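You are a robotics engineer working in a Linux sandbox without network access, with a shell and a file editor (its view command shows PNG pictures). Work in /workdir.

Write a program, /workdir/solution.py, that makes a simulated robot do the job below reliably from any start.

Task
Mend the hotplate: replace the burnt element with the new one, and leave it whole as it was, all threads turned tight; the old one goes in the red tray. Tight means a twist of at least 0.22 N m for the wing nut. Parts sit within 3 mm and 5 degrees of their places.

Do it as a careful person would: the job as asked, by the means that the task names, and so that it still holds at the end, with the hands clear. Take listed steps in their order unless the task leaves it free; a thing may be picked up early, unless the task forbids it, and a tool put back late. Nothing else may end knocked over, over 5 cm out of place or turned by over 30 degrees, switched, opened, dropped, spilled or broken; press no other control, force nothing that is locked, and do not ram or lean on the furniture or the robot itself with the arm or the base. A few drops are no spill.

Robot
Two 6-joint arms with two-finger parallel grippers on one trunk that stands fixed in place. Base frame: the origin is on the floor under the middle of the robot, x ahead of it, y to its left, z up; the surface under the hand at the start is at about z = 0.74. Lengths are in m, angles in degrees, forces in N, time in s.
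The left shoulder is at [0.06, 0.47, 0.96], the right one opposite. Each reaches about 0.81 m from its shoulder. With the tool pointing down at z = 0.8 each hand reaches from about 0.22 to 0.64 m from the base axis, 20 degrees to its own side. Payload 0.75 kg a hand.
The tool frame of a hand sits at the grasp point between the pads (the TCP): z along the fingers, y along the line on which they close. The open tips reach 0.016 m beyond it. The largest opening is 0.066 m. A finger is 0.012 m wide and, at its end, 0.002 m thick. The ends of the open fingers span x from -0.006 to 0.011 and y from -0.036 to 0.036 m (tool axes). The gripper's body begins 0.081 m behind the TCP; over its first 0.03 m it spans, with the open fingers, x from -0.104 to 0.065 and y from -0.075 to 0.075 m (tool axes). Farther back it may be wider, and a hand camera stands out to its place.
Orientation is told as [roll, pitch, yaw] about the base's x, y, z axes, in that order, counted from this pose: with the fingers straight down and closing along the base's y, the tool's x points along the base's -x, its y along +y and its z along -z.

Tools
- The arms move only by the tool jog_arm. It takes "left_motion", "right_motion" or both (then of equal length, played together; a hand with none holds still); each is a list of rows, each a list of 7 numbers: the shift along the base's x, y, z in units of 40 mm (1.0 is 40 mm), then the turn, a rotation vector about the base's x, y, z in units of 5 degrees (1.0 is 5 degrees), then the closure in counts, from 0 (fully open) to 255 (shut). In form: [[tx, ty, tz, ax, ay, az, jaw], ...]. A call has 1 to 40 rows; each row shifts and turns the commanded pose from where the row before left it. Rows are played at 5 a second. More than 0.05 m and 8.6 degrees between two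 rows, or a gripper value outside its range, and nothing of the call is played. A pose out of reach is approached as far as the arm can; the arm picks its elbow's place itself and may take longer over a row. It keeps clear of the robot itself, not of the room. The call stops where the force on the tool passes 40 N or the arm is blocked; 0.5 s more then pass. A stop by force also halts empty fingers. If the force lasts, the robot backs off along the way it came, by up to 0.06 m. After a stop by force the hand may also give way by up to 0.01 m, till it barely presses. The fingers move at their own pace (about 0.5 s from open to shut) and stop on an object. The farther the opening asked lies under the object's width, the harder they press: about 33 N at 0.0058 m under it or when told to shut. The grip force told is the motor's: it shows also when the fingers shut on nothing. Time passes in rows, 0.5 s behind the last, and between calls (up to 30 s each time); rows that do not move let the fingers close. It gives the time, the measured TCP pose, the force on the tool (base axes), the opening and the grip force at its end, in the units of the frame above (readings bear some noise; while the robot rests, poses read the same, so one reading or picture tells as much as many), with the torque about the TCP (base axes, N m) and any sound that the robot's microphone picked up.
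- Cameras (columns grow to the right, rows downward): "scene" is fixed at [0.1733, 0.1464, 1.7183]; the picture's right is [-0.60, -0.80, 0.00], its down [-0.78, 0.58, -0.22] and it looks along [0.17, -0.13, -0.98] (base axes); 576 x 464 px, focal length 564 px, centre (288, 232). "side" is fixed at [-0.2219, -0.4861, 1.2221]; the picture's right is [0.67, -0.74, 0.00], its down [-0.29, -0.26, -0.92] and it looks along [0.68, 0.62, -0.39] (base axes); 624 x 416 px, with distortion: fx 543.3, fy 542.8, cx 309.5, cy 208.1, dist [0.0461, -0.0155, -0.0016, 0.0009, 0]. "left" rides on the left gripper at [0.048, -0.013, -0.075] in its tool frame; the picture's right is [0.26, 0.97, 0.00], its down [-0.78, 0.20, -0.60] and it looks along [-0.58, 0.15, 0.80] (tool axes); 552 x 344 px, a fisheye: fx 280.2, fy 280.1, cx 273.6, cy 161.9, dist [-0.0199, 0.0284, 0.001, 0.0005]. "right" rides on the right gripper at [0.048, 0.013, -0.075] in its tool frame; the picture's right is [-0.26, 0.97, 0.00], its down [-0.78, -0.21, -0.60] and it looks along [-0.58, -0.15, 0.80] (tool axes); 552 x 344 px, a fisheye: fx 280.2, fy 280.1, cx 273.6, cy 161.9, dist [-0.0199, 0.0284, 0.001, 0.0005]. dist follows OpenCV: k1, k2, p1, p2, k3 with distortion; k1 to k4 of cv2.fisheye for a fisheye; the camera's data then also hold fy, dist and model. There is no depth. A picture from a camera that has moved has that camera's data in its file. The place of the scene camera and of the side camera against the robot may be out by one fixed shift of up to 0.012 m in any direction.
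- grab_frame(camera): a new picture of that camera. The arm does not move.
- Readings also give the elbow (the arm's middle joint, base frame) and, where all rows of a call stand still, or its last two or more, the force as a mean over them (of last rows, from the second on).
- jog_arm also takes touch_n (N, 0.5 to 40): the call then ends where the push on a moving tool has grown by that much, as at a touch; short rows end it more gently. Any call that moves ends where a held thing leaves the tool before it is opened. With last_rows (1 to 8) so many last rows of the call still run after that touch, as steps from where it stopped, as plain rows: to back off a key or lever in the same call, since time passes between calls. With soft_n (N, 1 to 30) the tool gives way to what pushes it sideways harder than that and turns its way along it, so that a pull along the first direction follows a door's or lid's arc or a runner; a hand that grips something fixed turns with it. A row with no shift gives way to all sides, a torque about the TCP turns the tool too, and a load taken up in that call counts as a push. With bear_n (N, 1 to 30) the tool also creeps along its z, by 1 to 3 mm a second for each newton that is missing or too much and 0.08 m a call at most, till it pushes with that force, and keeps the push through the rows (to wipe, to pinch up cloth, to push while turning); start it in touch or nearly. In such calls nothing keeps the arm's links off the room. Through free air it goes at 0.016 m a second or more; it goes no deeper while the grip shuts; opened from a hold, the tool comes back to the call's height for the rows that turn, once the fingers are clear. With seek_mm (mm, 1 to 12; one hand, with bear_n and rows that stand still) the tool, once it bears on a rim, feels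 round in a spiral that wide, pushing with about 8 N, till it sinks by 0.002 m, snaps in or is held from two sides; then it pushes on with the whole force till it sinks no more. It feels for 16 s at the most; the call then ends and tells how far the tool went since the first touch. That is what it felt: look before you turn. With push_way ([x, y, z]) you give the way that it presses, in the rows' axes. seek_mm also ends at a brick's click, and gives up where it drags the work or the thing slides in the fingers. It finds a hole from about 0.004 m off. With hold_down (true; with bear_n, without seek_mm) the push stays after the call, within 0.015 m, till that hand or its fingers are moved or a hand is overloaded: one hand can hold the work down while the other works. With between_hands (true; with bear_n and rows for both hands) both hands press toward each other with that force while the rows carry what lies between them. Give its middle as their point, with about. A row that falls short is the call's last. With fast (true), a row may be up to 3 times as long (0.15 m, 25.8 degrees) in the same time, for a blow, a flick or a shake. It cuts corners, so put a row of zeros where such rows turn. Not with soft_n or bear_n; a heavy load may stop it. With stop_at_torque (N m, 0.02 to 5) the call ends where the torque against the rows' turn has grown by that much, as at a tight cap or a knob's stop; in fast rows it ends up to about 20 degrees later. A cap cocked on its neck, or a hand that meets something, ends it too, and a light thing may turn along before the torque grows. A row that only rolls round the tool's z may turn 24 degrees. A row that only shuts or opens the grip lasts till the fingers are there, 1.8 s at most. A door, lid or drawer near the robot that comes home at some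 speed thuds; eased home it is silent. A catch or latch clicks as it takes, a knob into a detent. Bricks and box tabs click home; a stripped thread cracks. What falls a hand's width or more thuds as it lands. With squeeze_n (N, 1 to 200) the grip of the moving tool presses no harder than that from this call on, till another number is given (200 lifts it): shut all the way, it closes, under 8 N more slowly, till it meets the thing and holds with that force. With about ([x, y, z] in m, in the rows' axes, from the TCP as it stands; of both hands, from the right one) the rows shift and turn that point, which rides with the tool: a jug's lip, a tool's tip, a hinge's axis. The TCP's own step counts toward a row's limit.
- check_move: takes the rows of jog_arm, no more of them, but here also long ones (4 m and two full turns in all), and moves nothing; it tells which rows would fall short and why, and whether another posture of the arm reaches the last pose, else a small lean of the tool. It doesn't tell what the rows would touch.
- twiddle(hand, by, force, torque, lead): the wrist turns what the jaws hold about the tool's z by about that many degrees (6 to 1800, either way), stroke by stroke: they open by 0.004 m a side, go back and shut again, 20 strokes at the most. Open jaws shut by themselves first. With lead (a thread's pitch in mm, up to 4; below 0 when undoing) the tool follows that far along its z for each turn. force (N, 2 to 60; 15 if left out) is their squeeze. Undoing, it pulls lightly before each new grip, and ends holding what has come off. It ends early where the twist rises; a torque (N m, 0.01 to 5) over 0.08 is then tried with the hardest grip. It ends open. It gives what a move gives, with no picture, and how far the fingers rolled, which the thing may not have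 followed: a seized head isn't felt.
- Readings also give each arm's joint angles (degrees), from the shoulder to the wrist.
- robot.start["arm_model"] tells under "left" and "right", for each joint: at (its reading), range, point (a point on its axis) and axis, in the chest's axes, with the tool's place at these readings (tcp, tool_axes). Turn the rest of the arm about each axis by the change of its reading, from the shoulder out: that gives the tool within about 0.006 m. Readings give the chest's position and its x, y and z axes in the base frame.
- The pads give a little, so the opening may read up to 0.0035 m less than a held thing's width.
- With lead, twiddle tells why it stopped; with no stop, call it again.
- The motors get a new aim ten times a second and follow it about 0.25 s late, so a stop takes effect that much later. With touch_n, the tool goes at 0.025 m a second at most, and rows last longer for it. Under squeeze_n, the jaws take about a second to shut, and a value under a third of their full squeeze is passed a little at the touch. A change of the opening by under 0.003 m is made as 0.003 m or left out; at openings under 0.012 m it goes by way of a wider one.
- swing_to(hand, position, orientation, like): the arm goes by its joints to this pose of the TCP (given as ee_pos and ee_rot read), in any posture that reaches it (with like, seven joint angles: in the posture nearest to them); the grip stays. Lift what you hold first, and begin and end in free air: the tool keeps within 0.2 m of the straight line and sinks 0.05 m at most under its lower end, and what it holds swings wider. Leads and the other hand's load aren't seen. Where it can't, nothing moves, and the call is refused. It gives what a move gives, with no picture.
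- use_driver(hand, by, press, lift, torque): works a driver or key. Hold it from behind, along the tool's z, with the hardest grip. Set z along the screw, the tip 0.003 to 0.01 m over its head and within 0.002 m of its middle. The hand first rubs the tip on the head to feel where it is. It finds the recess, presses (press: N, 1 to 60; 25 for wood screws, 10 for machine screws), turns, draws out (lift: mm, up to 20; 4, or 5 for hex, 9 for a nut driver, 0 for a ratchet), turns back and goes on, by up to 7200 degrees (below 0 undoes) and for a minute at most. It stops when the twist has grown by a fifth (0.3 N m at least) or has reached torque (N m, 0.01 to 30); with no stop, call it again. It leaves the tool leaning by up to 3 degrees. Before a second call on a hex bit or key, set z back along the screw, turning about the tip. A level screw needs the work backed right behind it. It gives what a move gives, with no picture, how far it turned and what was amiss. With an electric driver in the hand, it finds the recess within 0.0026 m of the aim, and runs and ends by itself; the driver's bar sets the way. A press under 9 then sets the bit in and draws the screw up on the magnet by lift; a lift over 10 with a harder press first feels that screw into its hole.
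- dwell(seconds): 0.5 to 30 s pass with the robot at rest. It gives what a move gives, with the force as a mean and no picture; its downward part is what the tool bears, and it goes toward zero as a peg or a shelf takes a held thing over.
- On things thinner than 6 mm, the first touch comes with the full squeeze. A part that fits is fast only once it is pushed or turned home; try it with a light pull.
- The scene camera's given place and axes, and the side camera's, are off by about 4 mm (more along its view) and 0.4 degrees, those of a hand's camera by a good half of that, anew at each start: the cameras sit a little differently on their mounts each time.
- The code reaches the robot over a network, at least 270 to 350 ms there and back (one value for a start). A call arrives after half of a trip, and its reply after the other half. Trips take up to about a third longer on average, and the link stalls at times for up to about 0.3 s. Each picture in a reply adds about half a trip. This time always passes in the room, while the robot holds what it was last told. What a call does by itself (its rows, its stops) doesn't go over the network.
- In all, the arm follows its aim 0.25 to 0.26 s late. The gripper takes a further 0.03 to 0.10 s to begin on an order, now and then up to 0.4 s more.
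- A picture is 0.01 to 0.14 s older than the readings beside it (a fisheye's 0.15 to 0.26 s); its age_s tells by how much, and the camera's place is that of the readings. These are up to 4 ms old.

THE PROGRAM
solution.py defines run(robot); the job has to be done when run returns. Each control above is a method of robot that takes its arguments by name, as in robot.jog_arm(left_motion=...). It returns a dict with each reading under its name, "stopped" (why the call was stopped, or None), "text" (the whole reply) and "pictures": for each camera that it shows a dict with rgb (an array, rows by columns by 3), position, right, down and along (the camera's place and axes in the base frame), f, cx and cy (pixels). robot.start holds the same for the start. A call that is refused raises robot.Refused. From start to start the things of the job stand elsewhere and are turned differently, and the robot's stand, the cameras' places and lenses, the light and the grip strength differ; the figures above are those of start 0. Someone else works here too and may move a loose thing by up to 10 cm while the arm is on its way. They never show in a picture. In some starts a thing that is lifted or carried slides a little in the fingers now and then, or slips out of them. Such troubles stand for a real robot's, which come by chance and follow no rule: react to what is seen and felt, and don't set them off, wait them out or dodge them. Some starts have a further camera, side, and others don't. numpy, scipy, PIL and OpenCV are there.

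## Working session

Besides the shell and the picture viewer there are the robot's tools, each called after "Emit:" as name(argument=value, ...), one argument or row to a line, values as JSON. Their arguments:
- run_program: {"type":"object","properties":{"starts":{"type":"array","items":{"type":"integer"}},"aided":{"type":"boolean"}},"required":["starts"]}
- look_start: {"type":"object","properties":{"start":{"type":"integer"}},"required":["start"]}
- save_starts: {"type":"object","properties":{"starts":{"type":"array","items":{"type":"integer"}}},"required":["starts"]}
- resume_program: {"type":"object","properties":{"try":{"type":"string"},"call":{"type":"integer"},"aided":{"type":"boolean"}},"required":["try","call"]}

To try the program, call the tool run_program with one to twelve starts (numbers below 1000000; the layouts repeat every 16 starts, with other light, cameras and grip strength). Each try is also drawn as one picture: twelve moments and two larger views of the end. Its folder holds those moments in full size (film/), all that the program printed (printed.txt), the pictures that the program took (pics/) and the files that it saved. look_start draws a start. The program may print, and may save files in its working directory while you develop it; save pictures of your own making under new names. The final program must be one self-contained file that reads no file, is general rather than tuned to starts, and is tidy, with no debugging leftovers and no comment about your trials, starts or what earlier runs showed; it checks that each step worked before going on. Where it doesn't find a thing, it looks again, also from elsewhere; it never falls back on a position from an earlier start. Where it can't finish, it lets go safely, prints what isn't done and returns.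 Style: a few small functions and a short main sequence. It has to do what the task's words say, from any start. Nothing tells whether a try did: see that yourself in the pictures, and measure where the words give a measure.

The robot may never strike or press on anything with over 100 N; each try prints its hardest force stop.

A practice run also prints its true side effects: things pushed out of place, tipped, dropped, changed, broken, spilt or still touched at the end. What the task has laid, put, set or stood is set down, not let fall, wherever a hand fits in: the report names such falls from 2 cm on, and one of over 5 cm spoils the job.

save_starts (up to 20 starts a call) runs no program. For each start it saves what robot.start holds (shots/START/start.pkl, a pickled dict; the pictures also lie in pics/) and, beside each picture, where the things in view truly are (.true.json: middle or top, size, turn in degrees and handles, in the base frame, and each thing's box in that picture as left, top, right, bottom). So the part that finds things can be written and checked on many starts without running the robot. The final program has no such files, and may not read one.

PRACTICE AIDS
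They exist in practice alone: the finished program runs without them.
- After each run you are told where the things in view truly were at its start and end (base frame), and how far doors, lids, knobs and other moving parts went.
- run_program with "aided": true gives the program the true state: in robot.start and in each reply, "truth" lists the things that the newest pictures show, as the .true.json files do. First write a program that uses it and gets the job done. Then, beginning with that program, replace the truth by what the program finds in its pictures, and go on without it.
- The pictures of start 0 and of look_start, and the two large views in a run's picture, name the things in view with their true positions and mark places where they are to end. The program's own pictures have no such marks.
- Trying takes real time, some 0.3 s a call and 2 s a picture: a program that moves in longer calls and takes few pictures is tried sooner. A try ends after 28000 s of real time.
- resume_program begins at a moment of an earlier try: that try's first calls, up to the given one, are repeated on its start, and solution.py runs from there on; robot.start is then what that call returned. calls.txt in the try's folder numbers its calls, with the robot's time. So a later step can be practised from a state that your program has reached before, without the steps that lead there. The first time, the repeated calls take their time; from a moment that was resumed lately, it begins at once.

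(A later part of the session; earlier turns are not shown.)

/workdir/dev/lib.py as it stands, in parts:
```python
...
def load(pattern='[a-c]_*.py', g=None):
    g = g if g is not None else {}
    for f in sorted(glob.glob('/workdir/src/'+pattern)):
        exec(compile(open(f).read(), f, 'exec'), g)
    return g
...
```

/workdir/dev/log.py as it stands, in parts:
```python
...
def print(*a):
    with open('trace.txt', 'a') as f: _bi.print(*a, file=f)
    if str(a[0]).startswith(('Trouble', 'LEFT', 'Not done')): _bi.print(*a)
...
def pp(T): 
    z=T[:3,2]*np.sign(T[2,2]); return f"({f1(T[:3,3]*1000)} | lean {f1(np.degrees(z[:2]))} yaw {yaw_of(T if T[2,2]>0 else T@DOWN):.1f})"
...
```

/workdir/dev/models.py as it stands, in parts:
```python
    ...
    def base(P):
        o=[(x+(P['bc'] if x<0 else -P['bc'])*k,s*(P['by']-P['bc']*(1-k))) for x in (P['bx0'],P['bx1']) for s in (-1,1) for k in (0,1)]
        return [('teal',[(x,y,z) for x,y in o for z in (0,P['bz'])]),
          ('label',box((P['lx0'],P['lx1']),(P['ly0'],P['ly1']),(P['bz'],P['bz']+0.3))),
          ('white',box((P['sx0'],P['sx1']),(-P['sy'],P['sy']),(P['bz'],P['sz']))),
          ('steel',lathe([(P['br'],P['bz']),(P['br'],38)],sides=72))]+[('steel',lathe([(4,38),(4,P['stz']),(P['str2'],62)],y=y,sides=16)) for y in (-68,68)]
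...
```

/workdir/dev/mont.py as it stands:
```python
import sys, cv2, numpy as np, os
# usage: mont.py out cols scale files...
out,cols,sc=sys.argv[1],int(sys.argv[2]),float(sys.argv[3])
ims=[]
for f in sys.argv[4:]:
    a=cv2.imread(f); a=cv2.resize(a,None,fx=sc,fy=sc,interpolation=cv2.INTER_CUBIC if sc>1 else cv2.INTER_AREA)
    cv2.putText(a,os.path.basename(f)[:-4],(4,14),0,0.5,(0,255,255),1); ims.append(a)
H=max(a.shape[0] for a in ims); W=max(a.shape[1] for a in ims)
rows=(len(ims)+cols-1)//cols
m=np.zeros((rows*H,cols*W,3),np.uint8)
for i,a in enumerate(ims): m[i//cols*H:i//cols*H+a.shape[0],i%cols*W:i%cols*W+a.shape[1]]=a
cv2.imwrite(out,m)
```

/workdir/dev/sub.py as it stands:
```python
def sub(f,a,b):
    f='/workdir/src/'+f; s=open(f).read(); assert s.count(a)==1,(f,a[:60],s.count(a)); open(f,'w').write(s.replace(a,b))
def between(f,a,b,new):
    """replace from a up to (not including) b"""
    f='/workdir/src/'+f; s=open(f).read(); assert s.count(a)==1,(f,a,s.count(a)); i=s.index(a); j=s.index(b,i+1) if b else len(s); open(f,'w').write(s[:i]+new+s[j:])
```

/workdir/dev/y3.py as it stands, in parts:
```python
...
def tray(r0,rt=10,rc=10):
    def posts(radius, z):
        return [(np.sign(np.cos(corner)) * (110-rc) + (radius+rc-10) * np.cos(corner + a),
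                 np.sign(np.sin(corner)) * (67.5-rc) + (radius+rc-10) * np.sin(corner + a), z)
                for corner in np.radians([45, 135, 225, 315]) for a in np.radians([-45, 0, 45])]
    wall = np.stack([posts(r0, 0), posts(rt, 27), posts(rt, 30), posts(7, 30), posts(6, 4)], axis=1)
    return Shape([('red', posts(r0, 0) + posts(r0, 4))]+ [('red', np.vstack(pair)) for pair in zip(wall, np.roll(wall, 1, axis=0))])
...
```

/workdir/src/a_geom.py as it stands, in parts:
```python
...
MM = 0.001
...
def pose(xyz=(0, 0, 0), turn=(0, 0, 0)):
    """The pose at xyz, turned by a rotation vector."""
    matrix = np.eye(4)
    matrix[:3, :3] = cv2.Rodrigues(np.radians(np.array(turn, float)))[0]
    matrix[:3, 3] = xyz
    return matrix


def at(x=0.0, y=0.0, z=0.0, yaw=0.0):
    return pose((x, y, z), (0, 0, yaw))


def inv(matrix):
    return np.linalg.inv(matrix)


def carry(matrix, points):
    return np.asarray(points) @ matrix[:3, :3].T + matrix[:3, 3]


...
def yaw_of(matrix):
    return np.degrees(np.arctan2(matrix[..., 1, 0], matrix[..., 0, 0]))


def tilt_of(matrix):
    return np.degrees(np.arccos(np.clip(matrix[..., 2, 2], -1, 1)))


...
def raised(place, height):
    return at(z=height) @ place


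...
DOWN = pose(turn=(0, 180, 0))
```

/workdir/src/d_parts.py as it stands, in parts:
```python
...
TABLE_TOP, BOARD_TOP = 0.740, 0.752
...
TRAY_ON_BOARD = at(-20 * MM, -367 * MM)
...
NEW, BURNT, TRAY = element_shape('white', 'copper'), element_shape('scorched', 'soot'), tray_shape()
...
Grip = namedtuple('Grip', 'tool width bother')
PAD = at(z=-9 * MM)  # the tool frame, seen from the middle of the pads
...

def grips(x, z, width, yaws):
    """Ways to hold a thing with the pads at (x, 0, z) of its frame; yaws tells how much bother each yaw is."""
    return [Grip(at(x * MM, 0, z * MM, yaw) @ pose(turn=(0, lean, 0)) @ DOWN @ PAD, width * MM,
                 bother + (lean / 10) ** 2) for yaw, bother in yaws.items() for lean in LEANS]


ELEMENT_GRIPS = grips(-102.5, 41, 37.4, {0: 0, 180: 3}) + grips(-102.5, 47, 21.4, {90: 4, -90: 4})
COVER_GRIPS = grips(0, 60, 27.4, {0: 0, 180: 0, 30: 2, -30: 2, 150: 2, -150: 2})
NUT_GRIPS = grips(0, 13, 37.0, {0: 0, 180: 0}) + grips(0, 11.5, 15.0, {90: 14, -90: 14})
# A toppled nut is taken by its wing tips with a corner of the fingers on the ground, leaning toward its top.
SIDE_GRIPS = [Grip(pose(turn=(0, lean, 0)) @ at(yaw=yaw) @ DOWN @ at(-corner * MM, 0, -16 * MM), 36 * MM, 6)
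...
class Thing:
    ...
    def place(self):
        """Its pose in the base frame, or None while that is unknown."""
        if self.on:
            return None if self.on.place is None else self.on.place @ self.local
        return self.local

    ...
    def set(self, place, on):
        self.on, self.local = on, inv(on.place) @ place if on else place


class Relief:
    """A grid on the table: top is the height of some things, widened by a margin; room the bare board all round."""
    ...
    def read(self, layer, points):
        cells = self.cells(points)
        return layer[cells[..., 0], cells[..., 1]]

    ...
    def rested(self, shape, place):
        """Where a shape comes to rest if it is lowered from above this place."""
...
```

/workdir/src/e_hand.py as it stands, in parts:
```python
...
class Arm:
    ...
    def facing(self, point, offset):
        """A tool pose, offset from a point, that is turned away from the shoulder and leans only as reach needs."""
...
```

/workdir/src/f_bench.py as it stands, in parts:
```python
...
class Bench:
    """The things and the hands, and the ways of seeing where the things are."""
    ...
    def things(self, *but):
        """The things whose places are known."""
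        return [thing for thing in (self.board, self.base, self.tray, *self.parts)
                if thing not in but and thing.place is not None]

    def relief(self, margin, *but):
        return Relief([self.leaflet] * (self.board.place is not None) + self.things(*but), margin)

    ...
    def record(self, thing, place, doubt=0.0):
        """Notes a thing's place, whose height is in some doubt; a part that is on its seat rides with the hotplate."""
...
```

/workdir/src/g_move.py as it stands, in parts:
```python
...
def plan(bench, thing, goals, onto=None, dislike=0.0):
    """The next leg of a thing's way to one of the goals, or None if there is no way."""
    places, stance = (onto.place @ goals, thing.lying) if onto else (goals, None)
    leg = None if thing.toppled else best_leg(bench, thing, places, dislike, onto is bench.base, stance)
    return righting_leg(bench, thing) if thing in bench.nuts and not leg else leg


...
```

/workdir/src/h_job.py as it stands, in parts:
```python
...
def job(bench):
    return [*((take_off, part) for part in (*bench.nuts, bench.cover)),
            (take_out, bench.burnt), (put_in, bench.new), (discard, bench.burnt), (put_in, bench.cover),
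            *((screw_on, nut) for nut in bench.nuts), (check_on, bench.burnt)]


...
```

View /workdir/tmp/tr27.png

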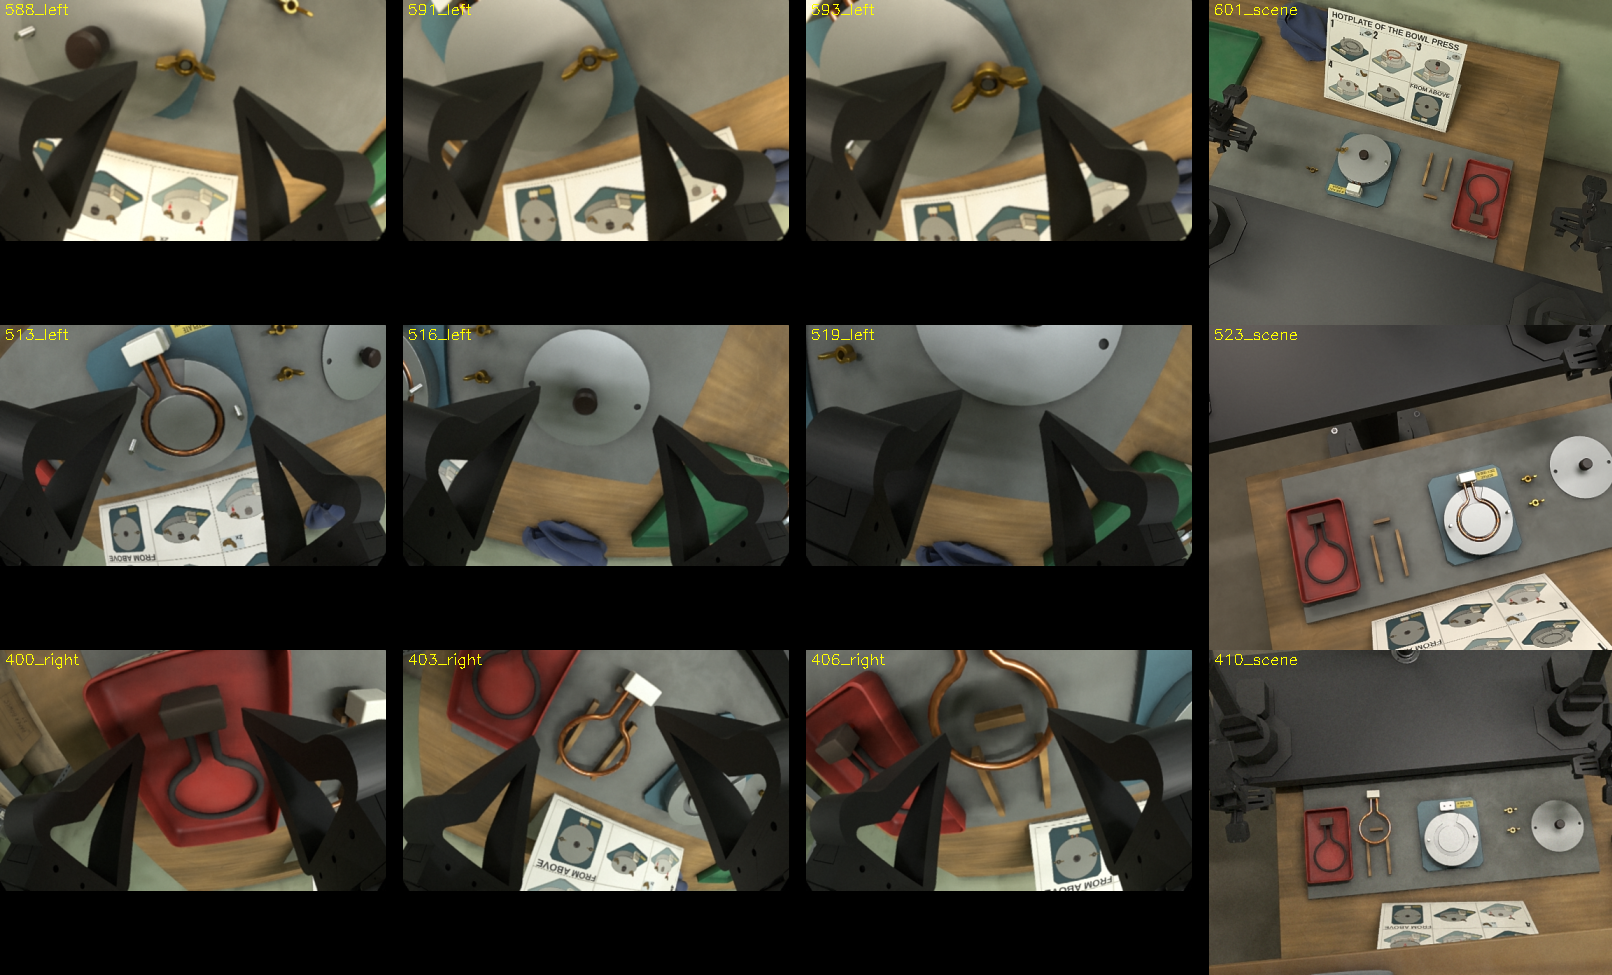

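Emit:
run_program(
  starts=[112,113,114,115,212,213,214,215,216,217,218,219],
)

```text
start 112: the program ran to its end; ended at 1433 s after 762 calls; force stops 0; side effects: none; picture: runs/028_start112/film.png
truly, at the start (base frame, m): new element middle [0.373, -0.037, 0.774], turned -80.0 degrees; plate cover middle [0.39, 0.18, 0.808], turned -90.0 degrees; wing nut middle [0.39, 0.248, 0.806], turned -90.0 degrees; wing nut middle [0.39, 0.112, 0.806], turned -90.0 degrees; burnt element middle [0.359, 0.18, 0.788], turned -90.0 degrees; hot tray top [0.37, -0.187, 0.756], turned -90.0 degrees; hotplate middle [0.37, 0.18, 0.783], turned -90.0 degrees; repair board middle [0.35, 0.18, 0.754], turned -90.0 degrees; red tray middle [0.37, -0.187, 0.767], turned -90.0 degrees; hotplate leaflet middle [0.648, 0.064, 0.873], turned -91.0 degrees
truly, at the end (base frame, m): new element middle [0.36, 0.18, 0.788], turned -90.0 degrees; plate cover middle [0.392, 0.18, 0.808], turned -90.0 degrees; wing nut middle [0.391, 0.248, 0.806], turned -127.0 degrees; wing nut middle [0.391, 0.112, 0.806], turned -120.0 degrees; burnt element middle [0.372, -0.186, 0.768], turned -90.0 degrees; hot tray top [0.371, -0.187, 0.756], turned -90.0 degrees; red tray middle [0.371, -0.187, 0.767], turned -90.0 degrees; hotplate middle [0.371, 0.18, 0.783], turned -90.0 degrees; repair board middle [0.351, 0.18, 0.754], turned -90.0 degrees

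start 113: the program ran to its end; ended at 1508 s after 804 calls; force stops 0; side effects: none; picture: runs/028_start113/film.png
truly, at the start (base frame, m): new element middle [0.389, -0.09, 0.774], turned -90.0 degrees; plate cover middle [0.39, 0.13, 0.808], turned -90.0 degrees; wing nut middle [0.39, 0.198, 0.806], turned -90.0 degrees; wing nut middle [0.39, 0.062, 0.806], turned -90.0 degrees; burnt element middle [0.359, 0.13, 0.788], turned -90.0 degrees; hot tray top [0.37, -0.237, 0.756], turned -90.0 degrees; hotplate middle [0.37, 0.13, 0.783], turned -90.0 degrees; repair board middle [0.35, 0.13, 0.754], turned -90.0 degrees; red tray middle [0.37, -0.237, 0.767], turned -90.0 degrees; hotplate leaflet middle [0.677, 0.076, 0.873], turned -94.0 degrees
truly, at the end (base frame, m): new element middle [0.358, 0.131, 0.788], turned -90.0 degrees; plate cover middle [0.389, 0.131, 0.808], turned -90.0 degrees; wing nut middle [0.389, 0.199, 0.806], turned -141.0 degrees; wing nut middle [0.389, 0.063, 0.806], turned -126.0 degrees; burnt element middle [0.37, -0.236, 0.768], turned -90.0 degrees; hot tray top [0.37, -0.237, 0.756], turned -90.0 degrees; red tray middle [0.37, -0.237, 0.767], turned -90.0 degrees; hotplate middle [0.369, 0.131, 0.783], turned -90.0 degrees; repair board middle [0.35, 0.13, 0.754], turned -90.0 degrees

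start 114: the program ran to its end; ended at 1489 s after 811 calls; force stops 0; side effects: none; picture: runs/028_start114/film.png
truly, at the start (base frame, m): new element middle [0.355, 0.017, 0.774], turned -74.0 degrees; plate cover middle [0.39, 0.23, 0.808], turned -90.0 degrees; wing nut middle [0.39, 0.298, 0.806], turned -90.0 degrees; wing nut middle [0.39, 0.162, 0.806], turned -90.0 degrees; burnt element middle [0.359, 0.23, 0.788], turned -90.0 degrees; hot tray top [0.37, -0.137, 0.756], turned -90.0 degrees; red tray middle [0.37, -0.137, 0.767], turned -90.0 degrees; hotplate middle [0.37, 0.23, 0.783], turned -90.0 degrees; repair board middle [0.35, 0.23, 0.754], turned -90.0 degrees; hotplate leaflet middle [0.667, 0.219, 0.873], turned -91.0 degrees
truly, at the end (base frame, m): new element middle [0.36, 0.23, 0.788], turned -90.0 degrees; plate cover middle [0.391, 0.23, 0.808], turned -91.0 degrees; wing nut middle [0.391, 0.298, 0.806], turned -112.0 degrees; wing nut middle [0.39, 0.162, 0.806], turned -136.0 degrees; burnt element middle [0.37, -0.136, 0.768], turned -90.0 degrees; hot tray top [0.371, -0.137, 0.756], turned -90.0 degrees; hotplate middle [0.37, 0.23, 0.783], turned -90.0 degrees; repair board middle [0.351, 0.23, 0.754], turned -90.0 degrees; red tray middle [0.371, -0.137, 0.767], turned -90.0 degrees

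start 115: the program ran to its end; ended at 1429 s after 757 calls; force stops 0; side effects: none; picture: runs/028_start115/film.png
truly, at the start (base frame, m): new element middle [0.389, -0.04, 0.774], turned -90.0 degrees; plate cover middle [0.39, 0.18, 0.808], turned -90.0 degrees; wing nut middle [0.39, 0.248, 0.806], turned -90.0 degrees; wing nut middle [0.39, 0.112, 0.806], turned -90.0 degrees; burnt element middle [0.359, 0.18, 0.788], turned -90.0 degrees; hot tray top [0.37, -0.187, 0.756], turned -90.0 degrees; red tray middle [0.37, -0.187, 0.767], turned -90.0 degrees; hotplate middle [0.37, 0.18, 0.783], turned -90.0 degrees; repair board middle [0.35, 0.18, 0.754], turned -90.0 degrees; hotplate leaflet middle [0.66, 0.099, 0.873], turned -92.0 degrees
truly, at the end (base frame, m): new element middle [0.36, 0.18, 0.788], turned -90.0 degrees; plate cover middle [0.391, 0.18, 0.808], turned -90.0 degrees; wing nut middle [0.391, 0.248, 0.806], turned -131.0 degrees; wing nut middle [0.39, 0.112, 0.806], turned -111.0 degrees; burnt element middle [0.37, -0.186, 0.768], turned -90.0 degrees; hot tray top [0.37, -0.187, 0.756], turned -90.0 degrees; hotplate middle [0.37, 0.18, 0.783], turned -90.0 degrees; red tray middle [0.37, -0.187, 0.767], turned -90.0 degrees; repair board middle [0.35, 0.18, 0.754], turned -90.0 degrees

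start 212: the program ran to its end; ended at 1440 s after 778 calls; force stops 0; side effects: none; picture: runs/028_start212/film.png
truly, at the start (base frame, m): new element middle [0.389, -0.09, 0.774], turned -90.0 degrees; plate cover middle [0.39, 0.13, 0.808], turned -90.0 degrees; wing nut middle [0.39, 0.198, 0.806], turned -90.0 degrees; wing nut middle [0.39, 0.062, 0.806], turned -90.0 degrees; burnt element middle [0.359, 0.13, 0.788], turned -90.0 degrees; hot tray top [0.37, -0.237, 0.756], turned -90.0 degrees; hotplate middle [0.37, 0.13, 0.783], turned -90.0 degrees; repair board middle [0.35, 0.13, 0.754], turned -90.0 degrees; red tray middle [0.37, -0.237, 0.767], turned -90.0 degrees; hotplate leaflet middle [0.67, 0.124, 0.873], turned -93.0 degrees
truly, at the end (base frame, m): new element middle [0.361, 0.13, 0.788], turned -90.0 degrees; plate cover middle [0.392, 0.129, 0.808], turned -90.0 degrees; wing nut middle [0.391, 0.197, 0.806], turned -130.0 degrees; wing nut middle [0.391, 0.061, 0.806], turned -129.0 degrees; burnt element middle [0.372, -0.235, 0.768], turned -90.0 degrees; hot tray top [0.371, -0.237, 0.756], turned -90.0 degrees; red tray middle [0.371, -0.237, 0.767], turned -90.0 degrees; hotplate middle [0.371, 0.13, 0.783], turned -90.0 degrees; repair board middle [0.351, 0.13, 0.754], turned -90.0 degrees

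start 213: the program ran to its end; ended at 1652 s after 891 calls; force stops 0; side effects: none; picture: runs/028_start213/film.png
truly, at the start (base frame, m): new element middle [0.333, -0.061, 0.764], turned -7.0 degrees; plate cover middle [0.44, 0.13, 0.808], turned -90.0 degrees; wing nut middle [0.44, 0.198, 0.806], turned -90.0 degrees; wing nut middle [0.44, 0.062, 0.806], turned -90.0 degrees; burnt element middle [0.409, 0.13, 0.788], turned -90.0 degrees; hot tray top [0.42, -0.237, 0.756], turned -90.0 degrees; red tray middle [0.42, -0.237, 0.767], turned -90.0 degrees; hotplate middle [0.42, 0.13, 0.783], turned -90.0 degrees; repair board middle [0.4, 0.13, 0.754], turned -90.0 degrees
truly, at the end (base frame, m): new element middle [0.411, 0.129, 0.788], turned -90.0 degrees; plate cover middle [0.442, 0.128, 0.808], turned -90.0 degrees; wing nut middle [0.441, 0.197, 0.806], turned -128.0 degrees; wing nut middle [0.441, 0.061, 0.806], turned -113.0 degrees; burnt element middle [0.422, -0.237, 0.768], turned -90.0 degrees; hot tray top [0.421, -0.238, 0.756], turned -90.0 degrees; red tray middle [0.421, -0.238, 0.767], turned -90.0 degrees; hotplate middle [0.421, 0.129, 0.783], turned -90.0 degrees; repair board middle [0.401, 0.129, 0.754], turned -90.0 degrees

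start 214: the program ran to its end; ended at 1457 s after 805 calls; force stops 0; side effects: none; picture: runs/028_start214/film.png
truly, at the start (base frame, m): new element middle [0.471, -0.05, 0.771], turned 104.0 degrees; plate cover middle [0.44, 0.13, 0.808], turned -90.0 degrees; wing nut middle [0.44, 0.198, 0.806], turned -90.0 degrees; wing nut middle [0.44, 0.062, 0.806], turned -90.0 degrees; burnt element middle [0.409, 0.13, 0.788], turned -90.0 degrees; hot tray top [0.42, -0.237, 0.756], turned -90.0 degrees; red tray middle [0.42, -0.237, 0.767], turned -90.0 degrees; hotplate middle [0.42, 0.13, 0.783], turned -90.0 degrees; repair board middle [0.4, 0.13, 0.754], turned -90.0 degrees; hotplate leaflet middle [0.711, 0.135, 0.873], turned -87.0 degrees
truly, at the end (base frame, m): new element middle [0.407, 0.132, 0.788], turned -91.0 degrees; plate cover middle [0.438, 0.132, 0.808], turned -91.0 degrees; wing nut middle [0.439, 0.2, 0.806], turned -114.0 degrees; wing nut middle [0.437, 0.064, 0.806], turned -143.0 degrees; burnt element middle [0.42, -0.235, 0.768], turned -90.0 degrees; hot tray top [0.42, -0.236, 0.756], turned -90.0 degrees; red tray middle [0.42, -0.236, 0.767], turned -90.0 degrees; hotplate middle [0.418, 0.132, 0.783], turned -91.0 degrees; repair board middle [0.4, 0.131, 0.754], turned -90.0 degrees

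start 215: the program ran to its end; ended at 1472 s after 793 calls; force stops 0; side effects: none; picture: runs/028_start215/film.png
truly, at the start (base frame, m): new element middle [0.387, -0.053, 0.771], turned -78.0 degrees; plate cover middle [0.39, 0.13, 0.808], turned -90.0 degrees; wing nut middle [0.39, 0.198, 0.806], turned -90.0 degrees; wing nut middle [0.39, 0.062, 0.806], turned -90.0 degrees; burnt element middle [0.359, 0.13, 0.788], turned -90.0 degrees; hot tray top [0.37, -0.237, 0.756], turned -90.0 degrees; hotplate middle [0.37, 0.13, 0.783], turned -90.0 degrees; repair board middle [0.35, 0.13, 0.754], turned -90.0 degrees; red tray middle [0.37, -0.237, 0.767], turned -90.0 degrees; hotplate leaflet middle [0.647, 0.114, 0.873], turned -96.0 degrees
truly, at the end (base frame, m): new element middle [0.36, 0.129, 0.788], turned -90.0 degrees; plate cover middle [0.39, 0.129, 0.808], turned -90.0 degrees; wing nut middle [0.39, 0.197, 0.806], turned -130.0 degrees; wing nut middle [0.39, 0.061, 0.806], turned -132.0 degrees; burnt element middle [0.371, -0.236, 0.768], turned -90.0 degrees; hot tray top [0.37, -0.237, 0.756], turned -90.0 degrees; red tray middle [0.37, -0.237, 0.767], turned -90.0 degrees; hotplate middle [0.37, 0.129, 0.783], turned -90.0 degrees; repair board middle [0.35, 0.13, 0.754], turned -90.0 degrees
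Trouble: the left camera does not see the cover.

start 216: the program ran to its end; ended at 1598 s after 859 calls; force stops 0; side effects: none; picture: runs/028_start216/film.png
truly, at the start (base frame, m): new element middle [0.496, 0.011, 0.77], turned -86.0 degrees; plate cover middle [0.49, 0.18, 0.808], turned -90.0 degrees; wing nut middle [0.49, 0.248, 0.806], turned -90.0 degrees; wing nut middle [0.49, 0.112, 0.806], turned -90.0 degrees; burnt element middle [0.459, 0.18, 0.788], turned -90.0 degrees; hot tray top [0.47, -0.187, 0.756], turned -90.0 degrees; red tray middle [0.47, -0.187, 0.767], turned -90.0 degrees; hotplate middle [0.47, 0.18, 0.783], turned -90.0 degrees; repair board middle [0.45, 0.18, 0.754], turned -90.0 degrees
truly, at the end (base frame, m): new element middle [0.459, 0.18, 0.788], turned -90.0 degrees; plate cover middle [0.489, 0.181, 0.808], turned -90.0 degrees; wing nut middle [0.49, 0.248, 0.806], turned -112.0 degrees; wing nut middle [0.49, 0.112, 0.806], turned -113.0 degrees; burnt element middle [0.471, -0.186, 0.768], turned -90.0 degrees; hot tray top [0.47, -0.187, 0.756], turned -90.0 degrees; repair board middle [0.45, 0.18, 0.754], turned -90.0 degrees; hotplate middle [0.47, 0.18, 0.783], turned -90.0 degrees; red tray middle [0.47, -0.187, 0.767], turned -90.0 degrees
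Trouble: the right wing nut is not tight on the cover.

start 217: the program ran to its end; ended at 1613 s after 860 calls; force stops 0; side effects: none; picture: runs/028_start217/film.png
truly, at the start (base frame, m): new element middle [0.439, -0.14, 0.774], turned -90.0 degrees; plate cover middle [0.44, 0.08, 0.808], turned -90.0 degrees; wing nut middle [0.44, 0.148, 0.806], turned -90.0 degrees; wing nut middle [0.44, 0.012, 0.806], turned -90.0 degrees; burnt element middle [0.409, 0.08, 0.788], turned -90.0 degrees; hot tray top [0.42, -0.287, 0.756], turned -90.0 degrees; hotplate middle [0.42, 0.08, 0.783], turned -90.0 degrees; repair board middle [0.4, 0.08, 0.754], turned -90.0 degrees; red tray middle [0.42, -0.287, 0.767], turned -90.0 degrees; hotplate leaflet middle [0.72, 0.038, 0.873], turned -81.0 degrees
truly, at the end (base frame, m): new element middle [0.408, 0.082, 0.788], turned -89.0 degrees; plate cover middle [0.439, 0.082, 0.808], turned -90.0 degrees; wing nut middle [0.438, 0.15, 0.806], turned -128.0 degrees; wing nut middle [0.439, 0.014, 0.806], turned -124.0 degrees; burnt element middle [0.419, -0.285, 0.768], turned -90.0 degrees; hot tray top [0.42, -0.286, 0.756], turned -90.0 degrees; red tray middle [0.42, -0.286, 0.767], turned -90.0 degrees; hotplate middle [0.419, 0.082, 0.783], turned -90.0 degrees; repair board middle [0.4, 0.081, 0.754], turned -90.0 degrees

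start 218: the program ran to its end; ended at 1505 s after 827 calls; force stops 0; side effects: none; picture: runs/028_start218/film.png
truly, at the start (base frame, m): new element middle [0.353, -0.092, 0.77], turned -77.0 degrees; plate cover middle [0.44, 0.08, 0.808], turned -90.0 degrees; wing nut middle [0.44, 0.148, 0.806], turned -90.0 degrees; wing nut middle [0.44, 0.012, 0.806], turned -90.0 degrees; burnt element middle [0.409, 0.08, 0.788], turned -90.0 degrees; hot tray top [0.42, -0.287, 0.756], turned -90.0 degrees; red tray middle [0.42, -0.287, 0.767], turned -90.0 degrees; hotplate middle [0.42, 0.08, 0.783], turned -90.0 degrees; repair board middle [0.4, 0.08, 0.754], turned -90.0 degrees; hotplate leaflet middle [0.688, -0.023, 0.873], turned -89.0 degrees
truly, at the end (base frame, m): new element middle [0.409, 0.08, 0.788], turned -90.0 degrees; plate cover middle [0.439, 0.08, 0.808], turned -90.0 degrees; wing nut middle [0.439, 0.148, 0.806], turned -113.0 degrees; wing nut middle [0.44, 0.012, 0.806], turned -127.0 degrees; burnt element middle [0.42, -0.286, 0.768], turned -90.0 degrees; hot tray top [0.42, -0.287, 0.756], turned -90.0 degrees; red tray middle [0.42, -0.287, 0.767], turned -90.0 degrees

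start 219: the program ran to its end; ended at 1684 s after 878 calls; force stops 0; side effects: none; picture: runs/028_start219/film.png
truly, at the start (base frame, m): new element middle [0.389, -0.19, 0.774], turned -90.0 degrees; plate cover middle [0.39, 0.03, 0.808], turned -90.0 degrees; wing nut middle [0.39, 0.098, 0.806], turned -90.0 degrees; wing nut middle [0.39, -0.038, 0.806], turned -90.0 degrees; burnt element middle [0.359, 0.03, 0.788], turned -90.0 degrees; hot tray top [0.37, -0.337, 0.756], turned -90.0 degrees; hotplate middle [0.37, 0.03, 0.783], turned -90.0 degrees; repair board middle [0.35, 0.03, 0.754], turned -90.0 degrees; red tray middle [0.37, -0.337, 0.767], turned -90.0 degrees; hotplate leaflet middle [0.662, -0.021, 0.873], turned -93.0 degrees
truly, at the end (base frame, m): new element middle [0.359, 0.03, 0.788], turned -90.0 degrees; plate cover middle [0.389, 0.028, 0.808], turned -91.0 degrees; wing nut middle [0.39, 0.097, 0.806], turned -114.0 degrees; wing nut middle [0.389, -0.039, 0.806], turned -50.0 degrees; burnt element middle [0.371, -0.338, 0.768], turned -90.0 degrees; hot tray top [0.37, -0.339, 0.756], turned -89.0 degrees; red tray middle [0.37, -0.339, 0.767], turned -89.0 degrees; green tray middle [0.58, 0.692, 0.76], turned -90.0 degrees
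Trouble: the right camera does not see the right wing nut.
Trouble: the right hand does not get to its place.
Trouble: no hand can bring the right wing nut to its place.
```

```bash
cd /workdir; for s in 215 216 219; do echo == $s; ls runs/028_start$s/pics | grep -E "scene.*png" | tr '\n' ' '; echo; done; ls runs/028_start219/pics | grep png | sort -n | awk -F_ '$1>660' | tr '\n' ' '
```

```text
== 215
000_scene.png 012_scene.png 494_scene.png 857_scene.png 
== 216
000_scene.png 012_scene.png 892_scene.png 925_scene.png 
== 219
000_scene.png 011_scene.png 729_scene.png 761_scene.png 775_scene.png 943_scene.png 
664_left.png 672_left.png 680_left.png 687_left.png 694_left.png 701_left.png 716_left.png 721_right.png 724_right.png 729_scene.png 730_side.png 733_right.png 735_right.png 738_right.png 740_right.png 761_scene.png 762_side.png 764_left.png 766_left.png 768_left.png 771_right.png 775_scene.png 778_right.png 780_right.png 784_right.png 786_right.png 791_right.png 794_right.png 796_right.png 803_right.png 806_right.png 808_right.png 813_right.png 816_right.png 818_right.png 827_right.png 830_right.png 833_right.png 835_right.png 843_right.png 849_right.png 857_right.png 862_right.png 868_right.png 875_right.png 881_right.png 890_right.png 900_right.png 911_right.png 919_right.png 925_right.png 940_right.png 943_scene.png 
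```

```bash
cd /workdir && d=runs/028_start219/pics; python3 dev/mont.py tmp/tr219.png 4 0.7 $d/{721_right,724_right,729_scene,733_right,735_right,738_right,740_right,761_scene,764_left,768_left,771_right,775_scene,778_right,784_right,786_right,791_right}.png
```

```text
(no output)
```

View /workdir/tmp/tr219.png

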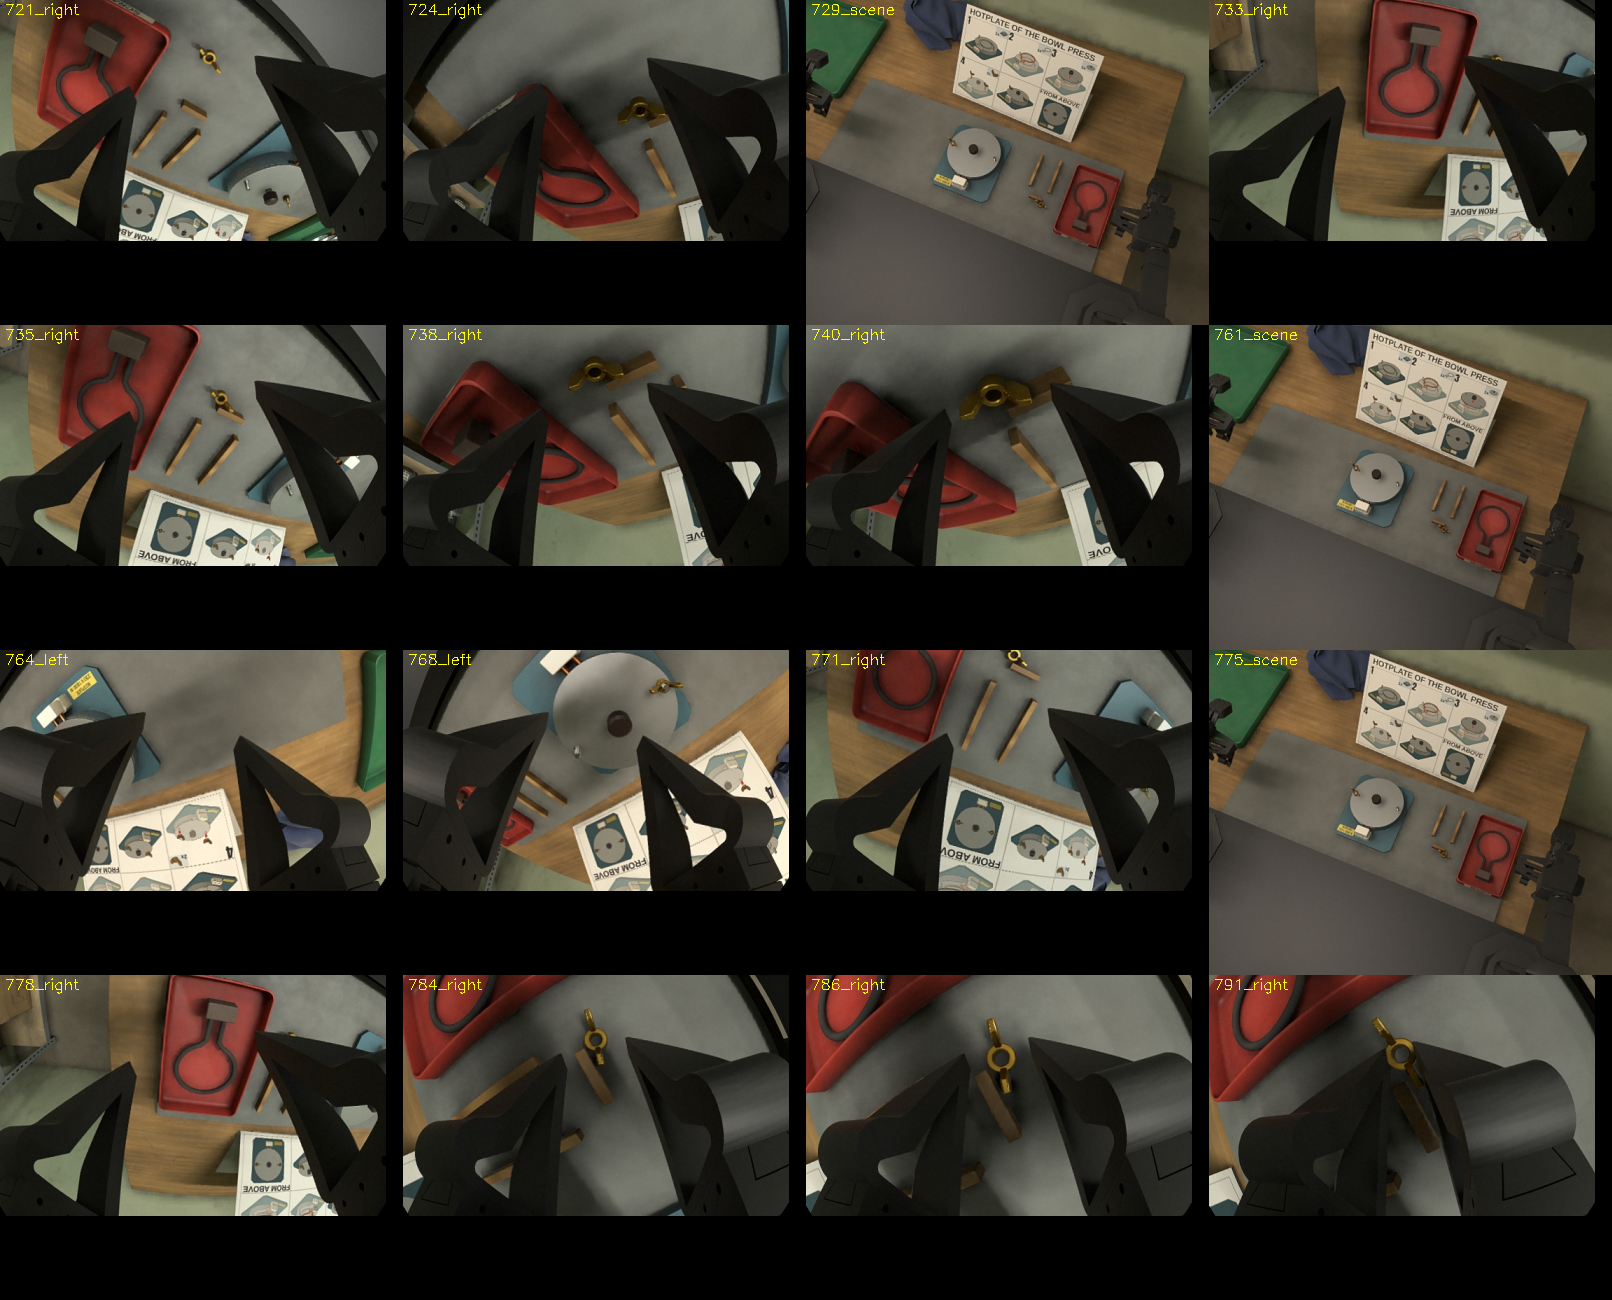

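```bash
cd /workdir && cat dev/plans.py; echo ------; cat dev/plans2.py
```

```text
import sys,time; sys.path.insert(0,'/workdir/dev')
from lib import *
import cv2, numpy as np, json, pickle
g=load('*.py'); exec(open('dev/log.py').read(),g); del g['print']; globals().update(g)
class R: pass
for s in range(16):
    r=R(); r.start=pickle.load(open(f'shots/{s}/start.pkl','rb'))
    T={t['name']:t for t in json.load(open(f'shots/{s}/pics/000_scene.true.json'))['things']}
    b=Bench(r); c=T['repair board']['centre']; H=at(c[0]+.04,c[1],.752)
    b.base.set(H,None); b.board.set(H,None); b.tray.set(H@TRAY_ON_BOARD,None)
    n=T['new element']; p=at(*n['centre'][:2],.8,n['yaw']+90)@at(.031)
    b.new.set(b.relief(0,b.new).rested(NEW,p),None); print('layout',s,H[:2,3],'new',pp(inv(H)@b.new.place),'tilt',round(tilt_of(b.new.place)),n['tilt'])
    def fake(bench,thing,goals,onto=None,dislike=0.):
        for k in range(4):
            t=time.time(); leg=plan(bench,thing,goals,onto,dislike)
            if not leg: raise Trouble('no plan '+thing.name)
            print(f'   {thing.name[:9]} {leg.hand.side} w{leg.grip.width*1000:.0f} b{leg.grip.bother:.1f} {pp(inv(H)@thing.place@leg.grip.tool)} -> {pp(inv(H)@leg.place@leg.grip.tool)} cost {leg.cost:.1f}')
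            bench.record(thing,leg.place)
            if leg.last: return
    g['move']=fake; g['screw_down']=lambda b,n:None
    def uns(b,n): n.local=raised(n.seat,.0077)@at(yaw=yaw_of(min(b.hands,key=lambda h:np.linalg.norm(h.arm.shoulder-n.place[:3,3])).arm.facing(n.place[:3,3],PAD)@DOWN))
    g['unscrew']=uns
    for step,th in job(b)[:-1]:
        try: step(b,th)
        except Trouble as e: print('   TROUBLE',e)
------
import sys,time; sys.path.insert(0,'/workdir/dev')
from lib import *
import cv2, numpy as np, json, pickle
g=load('*.py'); exec(open('dev/log.py').read(),g); del g['print']; globals().update(g)
class R: pass
rng=np.random.default_rng(int(sys.argv[1]))
for s in [0,1,2,3,4,5,6,6,6,6,7,8,9,10,11,12,13,14,15]:
    r=R(); r.start=pickle.load(open(f'shots/{s}/start.pkl','rb'))
    T={t['name']:t for t in json.load(open(f'shots/{s}/pics/000_scene.true.json'))['things']}
    b=Bench(r); c=T['repair board']['centre']; D=at(*rng.uniform(-.012,.012,2)); H=D@at(c[0]+.04,c[1],.752)
    b.base.set(H,None); b.board.set(H,None); b.tray.set(H@TRAY_ON_BOARD,None)
    n=T['new element']; p=D@at(*n['centre'][:2]+rng.uniform(-.004,.004,2),.8,n['yaw']+90+rng.uniform(-4,4))@at(.031)
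    b.new.set(b.relief(0,b.new).rested(NEW,p),None); print('layout',s,H[:2,3],'new',pp(inv(H)@b.new.place),'tilt',round(tilt_of(b.new.place)),n['tilt'])
    def fake(bench,thing,goals,onto=None,dislike=0.):
        for k in range(4):
            t=time.time(); leg=plan(bench,thing,goals,onto,dislike)
            if not leg: raise Trouble('no plan '+thing.name)
            print(f'   {thing.name[:9]} {leg.hand.side} w{leg.grip.width*1000:.0f} b{leg.grip.bother:.1f} {pp(inv(H)@thing.place@leg.grip.tool)} -> {pp(inv(H)@leg.place@leg.grip.tool)} cost {leg.cost:.1f}')
            bench.record(thing,leg.place)
            if leg.last: return
    g['move']=fake; g['screw_down']=lambda b,n:None
    def uns(b,n): n.local=raised(n.seat,.0077)@at(yaw=yaw_of(min(b.hands,key=lambda h:np.linalg.norm(h.arm.shoulder-n.place[:3,3])).arm.facing(n.place[:3,3],PAD)@DOWN))
    g['unscrew']=uns
    for step,th in job(b)[:-1]:
        try: step(b,th)
        except Trouble as e: print('   TROUBLE',e)
```

```bash
cd /workdir && cat > dev/moved.py <<'E'
import sys,time; sys.path.insert(0,'/workdir/dev')
from lib import *
import cv2, numpy as np, json, pickle, collections
g=load('*.py'); exec(open('dev/log.py').read(),g); del g['print']; globals().update(g)
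class R: pass
rng=np.random.default_rng(int(sys.argv[1])); K=int(sys.argv[2]); layouts=eval(sys.argv[3])
tot=collections.Counter(); bad=collections.Counter()
for s in layouts:
    r=R(); r.start=pickle.load(open(f'shots/{s}/start.pkl','rb'))
    T={t['name']:t for t in json.load(open(f'shots/{s}/pics/000_scene.true.json'))['things']}
    b=Bench(r); c=T['repair board']['centre']; H=at(c[0]+.04,c[1],.752)
    b.base.set(H,None); b.board.set(H,None); b.tray.set(H@TRAY_ON_BOARD,None)
    n=T['new element']; p=at(*n['centre'][:2],.8,n['yaw']+90)@at(.031)
    b.new.set(b.relief(0,b.new).rested(NEW,p),None)
    def fake(bench,thing,goals,onto=None,dislike=0.):
        if thing.on is None:
            keep=thing.place; ground=Relief(bench.things(thing)); done=0
            for _ in range(K*10):
                a,d=rng.uniform(0,6.283),rng.uniform(.04,.10)
                p=ground.rested(thing.shape,at(d*np.cos(a),d*np.sin(a),.05)@keep)
                pts=carry(p,thing.shape.filled)
                hi=ground.read(ground.top,pts).max()
                if hi>BOARD_TOP+(.017 if 'element' in thing.name else .001) or tilt_of(p)>(14 if 'element' in thing.name else 2): continue
                if ground.read(ground.top,carry(p,thing.shape.middle))<.75: continue
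                thing.set(p,None); leg=plan(bench,thing,goals,onto,dislike); key=thing.name.split()[-1] if 'nut' in thing.name else thing.name
                tot[key]+=1
                if not leg:
                    bad[key]+=1; print('layout',s,thing.name,'on board',pp(inv(H)@p),'base',p[:2,3].round(3),flush=True)
                done+=1
                if done>=K: break
            thing.set(keep,None)
        for k in range(4):
            leg=plan(bench,thing,goals,onto,dislike)
            bench.record(thing,leg.place)
            if leg.last: return
    g['move']=fake; g['screw_down']=lambda b,n:None
    def uns(b,n): n.local=raised(n.seat,.0077)@at(yaw=yaw_of(min(b.hands,key=lambda h:np.linalg.norm(h.arm.shoulder-n.place[:3,3])).arm.facing(n.place[:3,3],PAD)@DOWN))
    g['unscrew']=uns
    for step,th in job(b)[:-1]: step(b,th)
print({k:(bad[k],tot[k]) for k in tot})
E
(OMP_NUM_THREADS=1 timeout 560 python3 dev/moved.py 1 10 "range(0,8)" > tmp/m1.txt 2>&1 &); OMP_NUM_THREADS=1 timeout 560 python3 dev/moved.py 2 10 "range(8,16)" > tmp/m2.txt 2>&1; sleep 15; cat tmp/m1.txt tmp/m2.txt | cut -c1-150
```

```text
layout 0 new element on board (-86.0 -219.3 -26.3 | lean 4.7 0.8 yaw 10.0) base [ 0.3  -0.04]
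layout 0 new element on board (-85.1 -209.6 -19.5 | lean 0.4 12.0 yaw 9.7) base [ 0.3  -0.03]
layout 2 new element on board (-78.4 -176.2 -20.5 | lean -0.1 11.0 yaw 15.7) base [0.31 0.05]
layout 2 new element on board (-94.9 -190.8 -18.5 | lean -1.5 12.9 yaw 15.8) base [0.29 0.04]
layout 6 new element on board (73.0 -214.9 -17.4 | lean 6.6 0.8 yaw -165.7) base [ 0.51 -0.09]
layout 6 new element on board (83.7 -159.4 -20.6 | lean 1.1 10.8 yaw -165.4) base [ 0.52 -0.03]
layout 6 new element on board (86.5 -205.5 -17.5 | lean 5.7 3.5 yaw -165.7) base [ 0.53 -0.07]
layout 6 new element on board (65.8 -184.1 -18.6 | lean 5.8 1.4 yaw -165.7) base [ 0.51 -0.05]
layout 6 new element on board (85.7 -225.6 -17.5 | lean 6.9 -2.2 yaw -165.8) base [ 0.53 -0.1 ]
{'new element': (9, 80), 'cover': (0, 80), 'nut': (0, 160), 'burnt element': (0, 20)}
layout 12 new element on board (39.8 -242.6 -19.5 | lean 8.3 -8.7 yaw -95.6) base [ 0.53 -0.06]
layout 12 new element on board (78.4 -233.0 -19.6 | lean 10.4 -5.8 yaw -95.5) base [ 0.57 -0.05]
layout 15 new element on board (-160.0 -212.7 -29.9 | lean 0.2 -0.4 yaw -4.0) base [ 0.28 -0.08]
layout 15 new element on board (-155.1 -201.2 -29.9 | lean 0.2 -0.4 yaw -4.0) base [ 0.28 -0.07]
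layout 15 new element on board (-144.1 -170.6 -29.9 | lean 0.2 -0.4 yaw -4.0) base [ 0.3  -0.04]
layout 15 new element on board (-144.6 -242.8 -29.9 | lean 0.2 -0.4 yaw -4.0) base [ 0.29 -0.11]
{'new element': (6, 80), 'cover': (0, 80), 'nut': (0, 160), 'burnt element': (0, 20)}
```

```bash
cd /workdir && rm -rf src_old5 && cp -r src src_old5 && (OMP_NUM_THREADS=1 python3 dev/plans.py > tmp/plans_before.txt 2>&1; OMP_NUM_THREADS=1 python3 dev/plans2.py 1 > tmp/plans2_before.txt 2>&1) ; grep -o "cost .*" tmp/plans_before.txt tmp/plans2_before.txt | awk '{print $NF}' | sort -n | tail -5; grep "new elem\|burnt" tmp/plans2_before.txt | sort -t't' -k9 | awk '{print $NF}' | sort -n | tail -5
python3 - <<'E'
import sys; sys.path.insert(0,'dev')
from sub import sub
sub('d_parts.py','''def grips(x, z, width, yaws):
    """Ways to hold a thing with the pads at (x, 0, z) of its frame; yaws tells how much bother each yaw is."""
    return [Grip(at(x * MM, 0, z * MM, yaw) @ pose(turn=(0, lean, 0)) @ DOWN @ PAD, width * MM,''','''def grips(point, width, yaws):
    """Ways to hold a thing with the pads at a point of its frame; yaws tells how much bother each yaw is."""
    return [Grip(at(*np.multiply(point, MM), yaw) @ pose(turn=(0, lean, 0)) @ DOWN @ PAD, width * MM,''')
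sub('d_parts.py','''ELEMENT_GRIPS = grips(-102.5, 41, 37.4, {0: 0, 180: 3}) + grips(-102.5, 47, 21.4, {90: 4, -90: 4})
COVER_GRIPS = grips(0, 60, 27.4, {0: 0, 180: 0, 30: 2, -30: 2, 150: 2, -150: 2})
NUT_GRIPS = grips(0, 13, 37.0, {0: 0, 180: 0}) + grips(0, 11.5, 15.0, {90: 14, -90: 14})
''','''# An element is held by its plug; by its legs or its ring only where the plug is out of reach.
ELEMENT_GRIPS = [*grips((-102.5, 0, 41), 37.4, {0: 0, 180: 3}), *grips((-102.5, 0, 47), 21.4, {90: 4, -90: 4}),
                 *grips((-62, 0, 34), 25.9, {0: 30, 180: 30}),
                 *(grip for y in (46.4, -46.4) for grip in grips((0, y, 35), 7.7, {0: 36, 180: 36}))]
COVER_GRIPS = grips((0, 0, 60), 27.4, {0: 0, 180: 0, 30: 2, -30: 2, 150: 2, -150: 2})
NUT_GRIPS = grips((0, 0, 13), 37.0, {0: 0, 180: 0}) + grips((0, 0, 11.5), 15.0, {90: 14, -90: 14})
''')
E
```

```text
18.3
18.5
18.7
18.7
19.5
12.4
18.3
18.5
18.7
19.5
```

```bash
cd /workdir && (OMP_NUM_THREADS=1 python3 dev/plans.py > tmp/plans_after.txt 2>&1 &) ; time OMP_NUM_THREADS=1 python3 dev/plans2.py 1 > tmp/plans2_after.txt 2>&1; diff tmp/plans_before.txt tmp/plans_after.txt | cut -c1-200 | head -20; diff tmp/plans2_before.txt tmp/plans2_after.txt | cut -c1-200 | head -20
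```

```text
real	1m43.920s
user	1m36.429s
sys	0m5.466s
```

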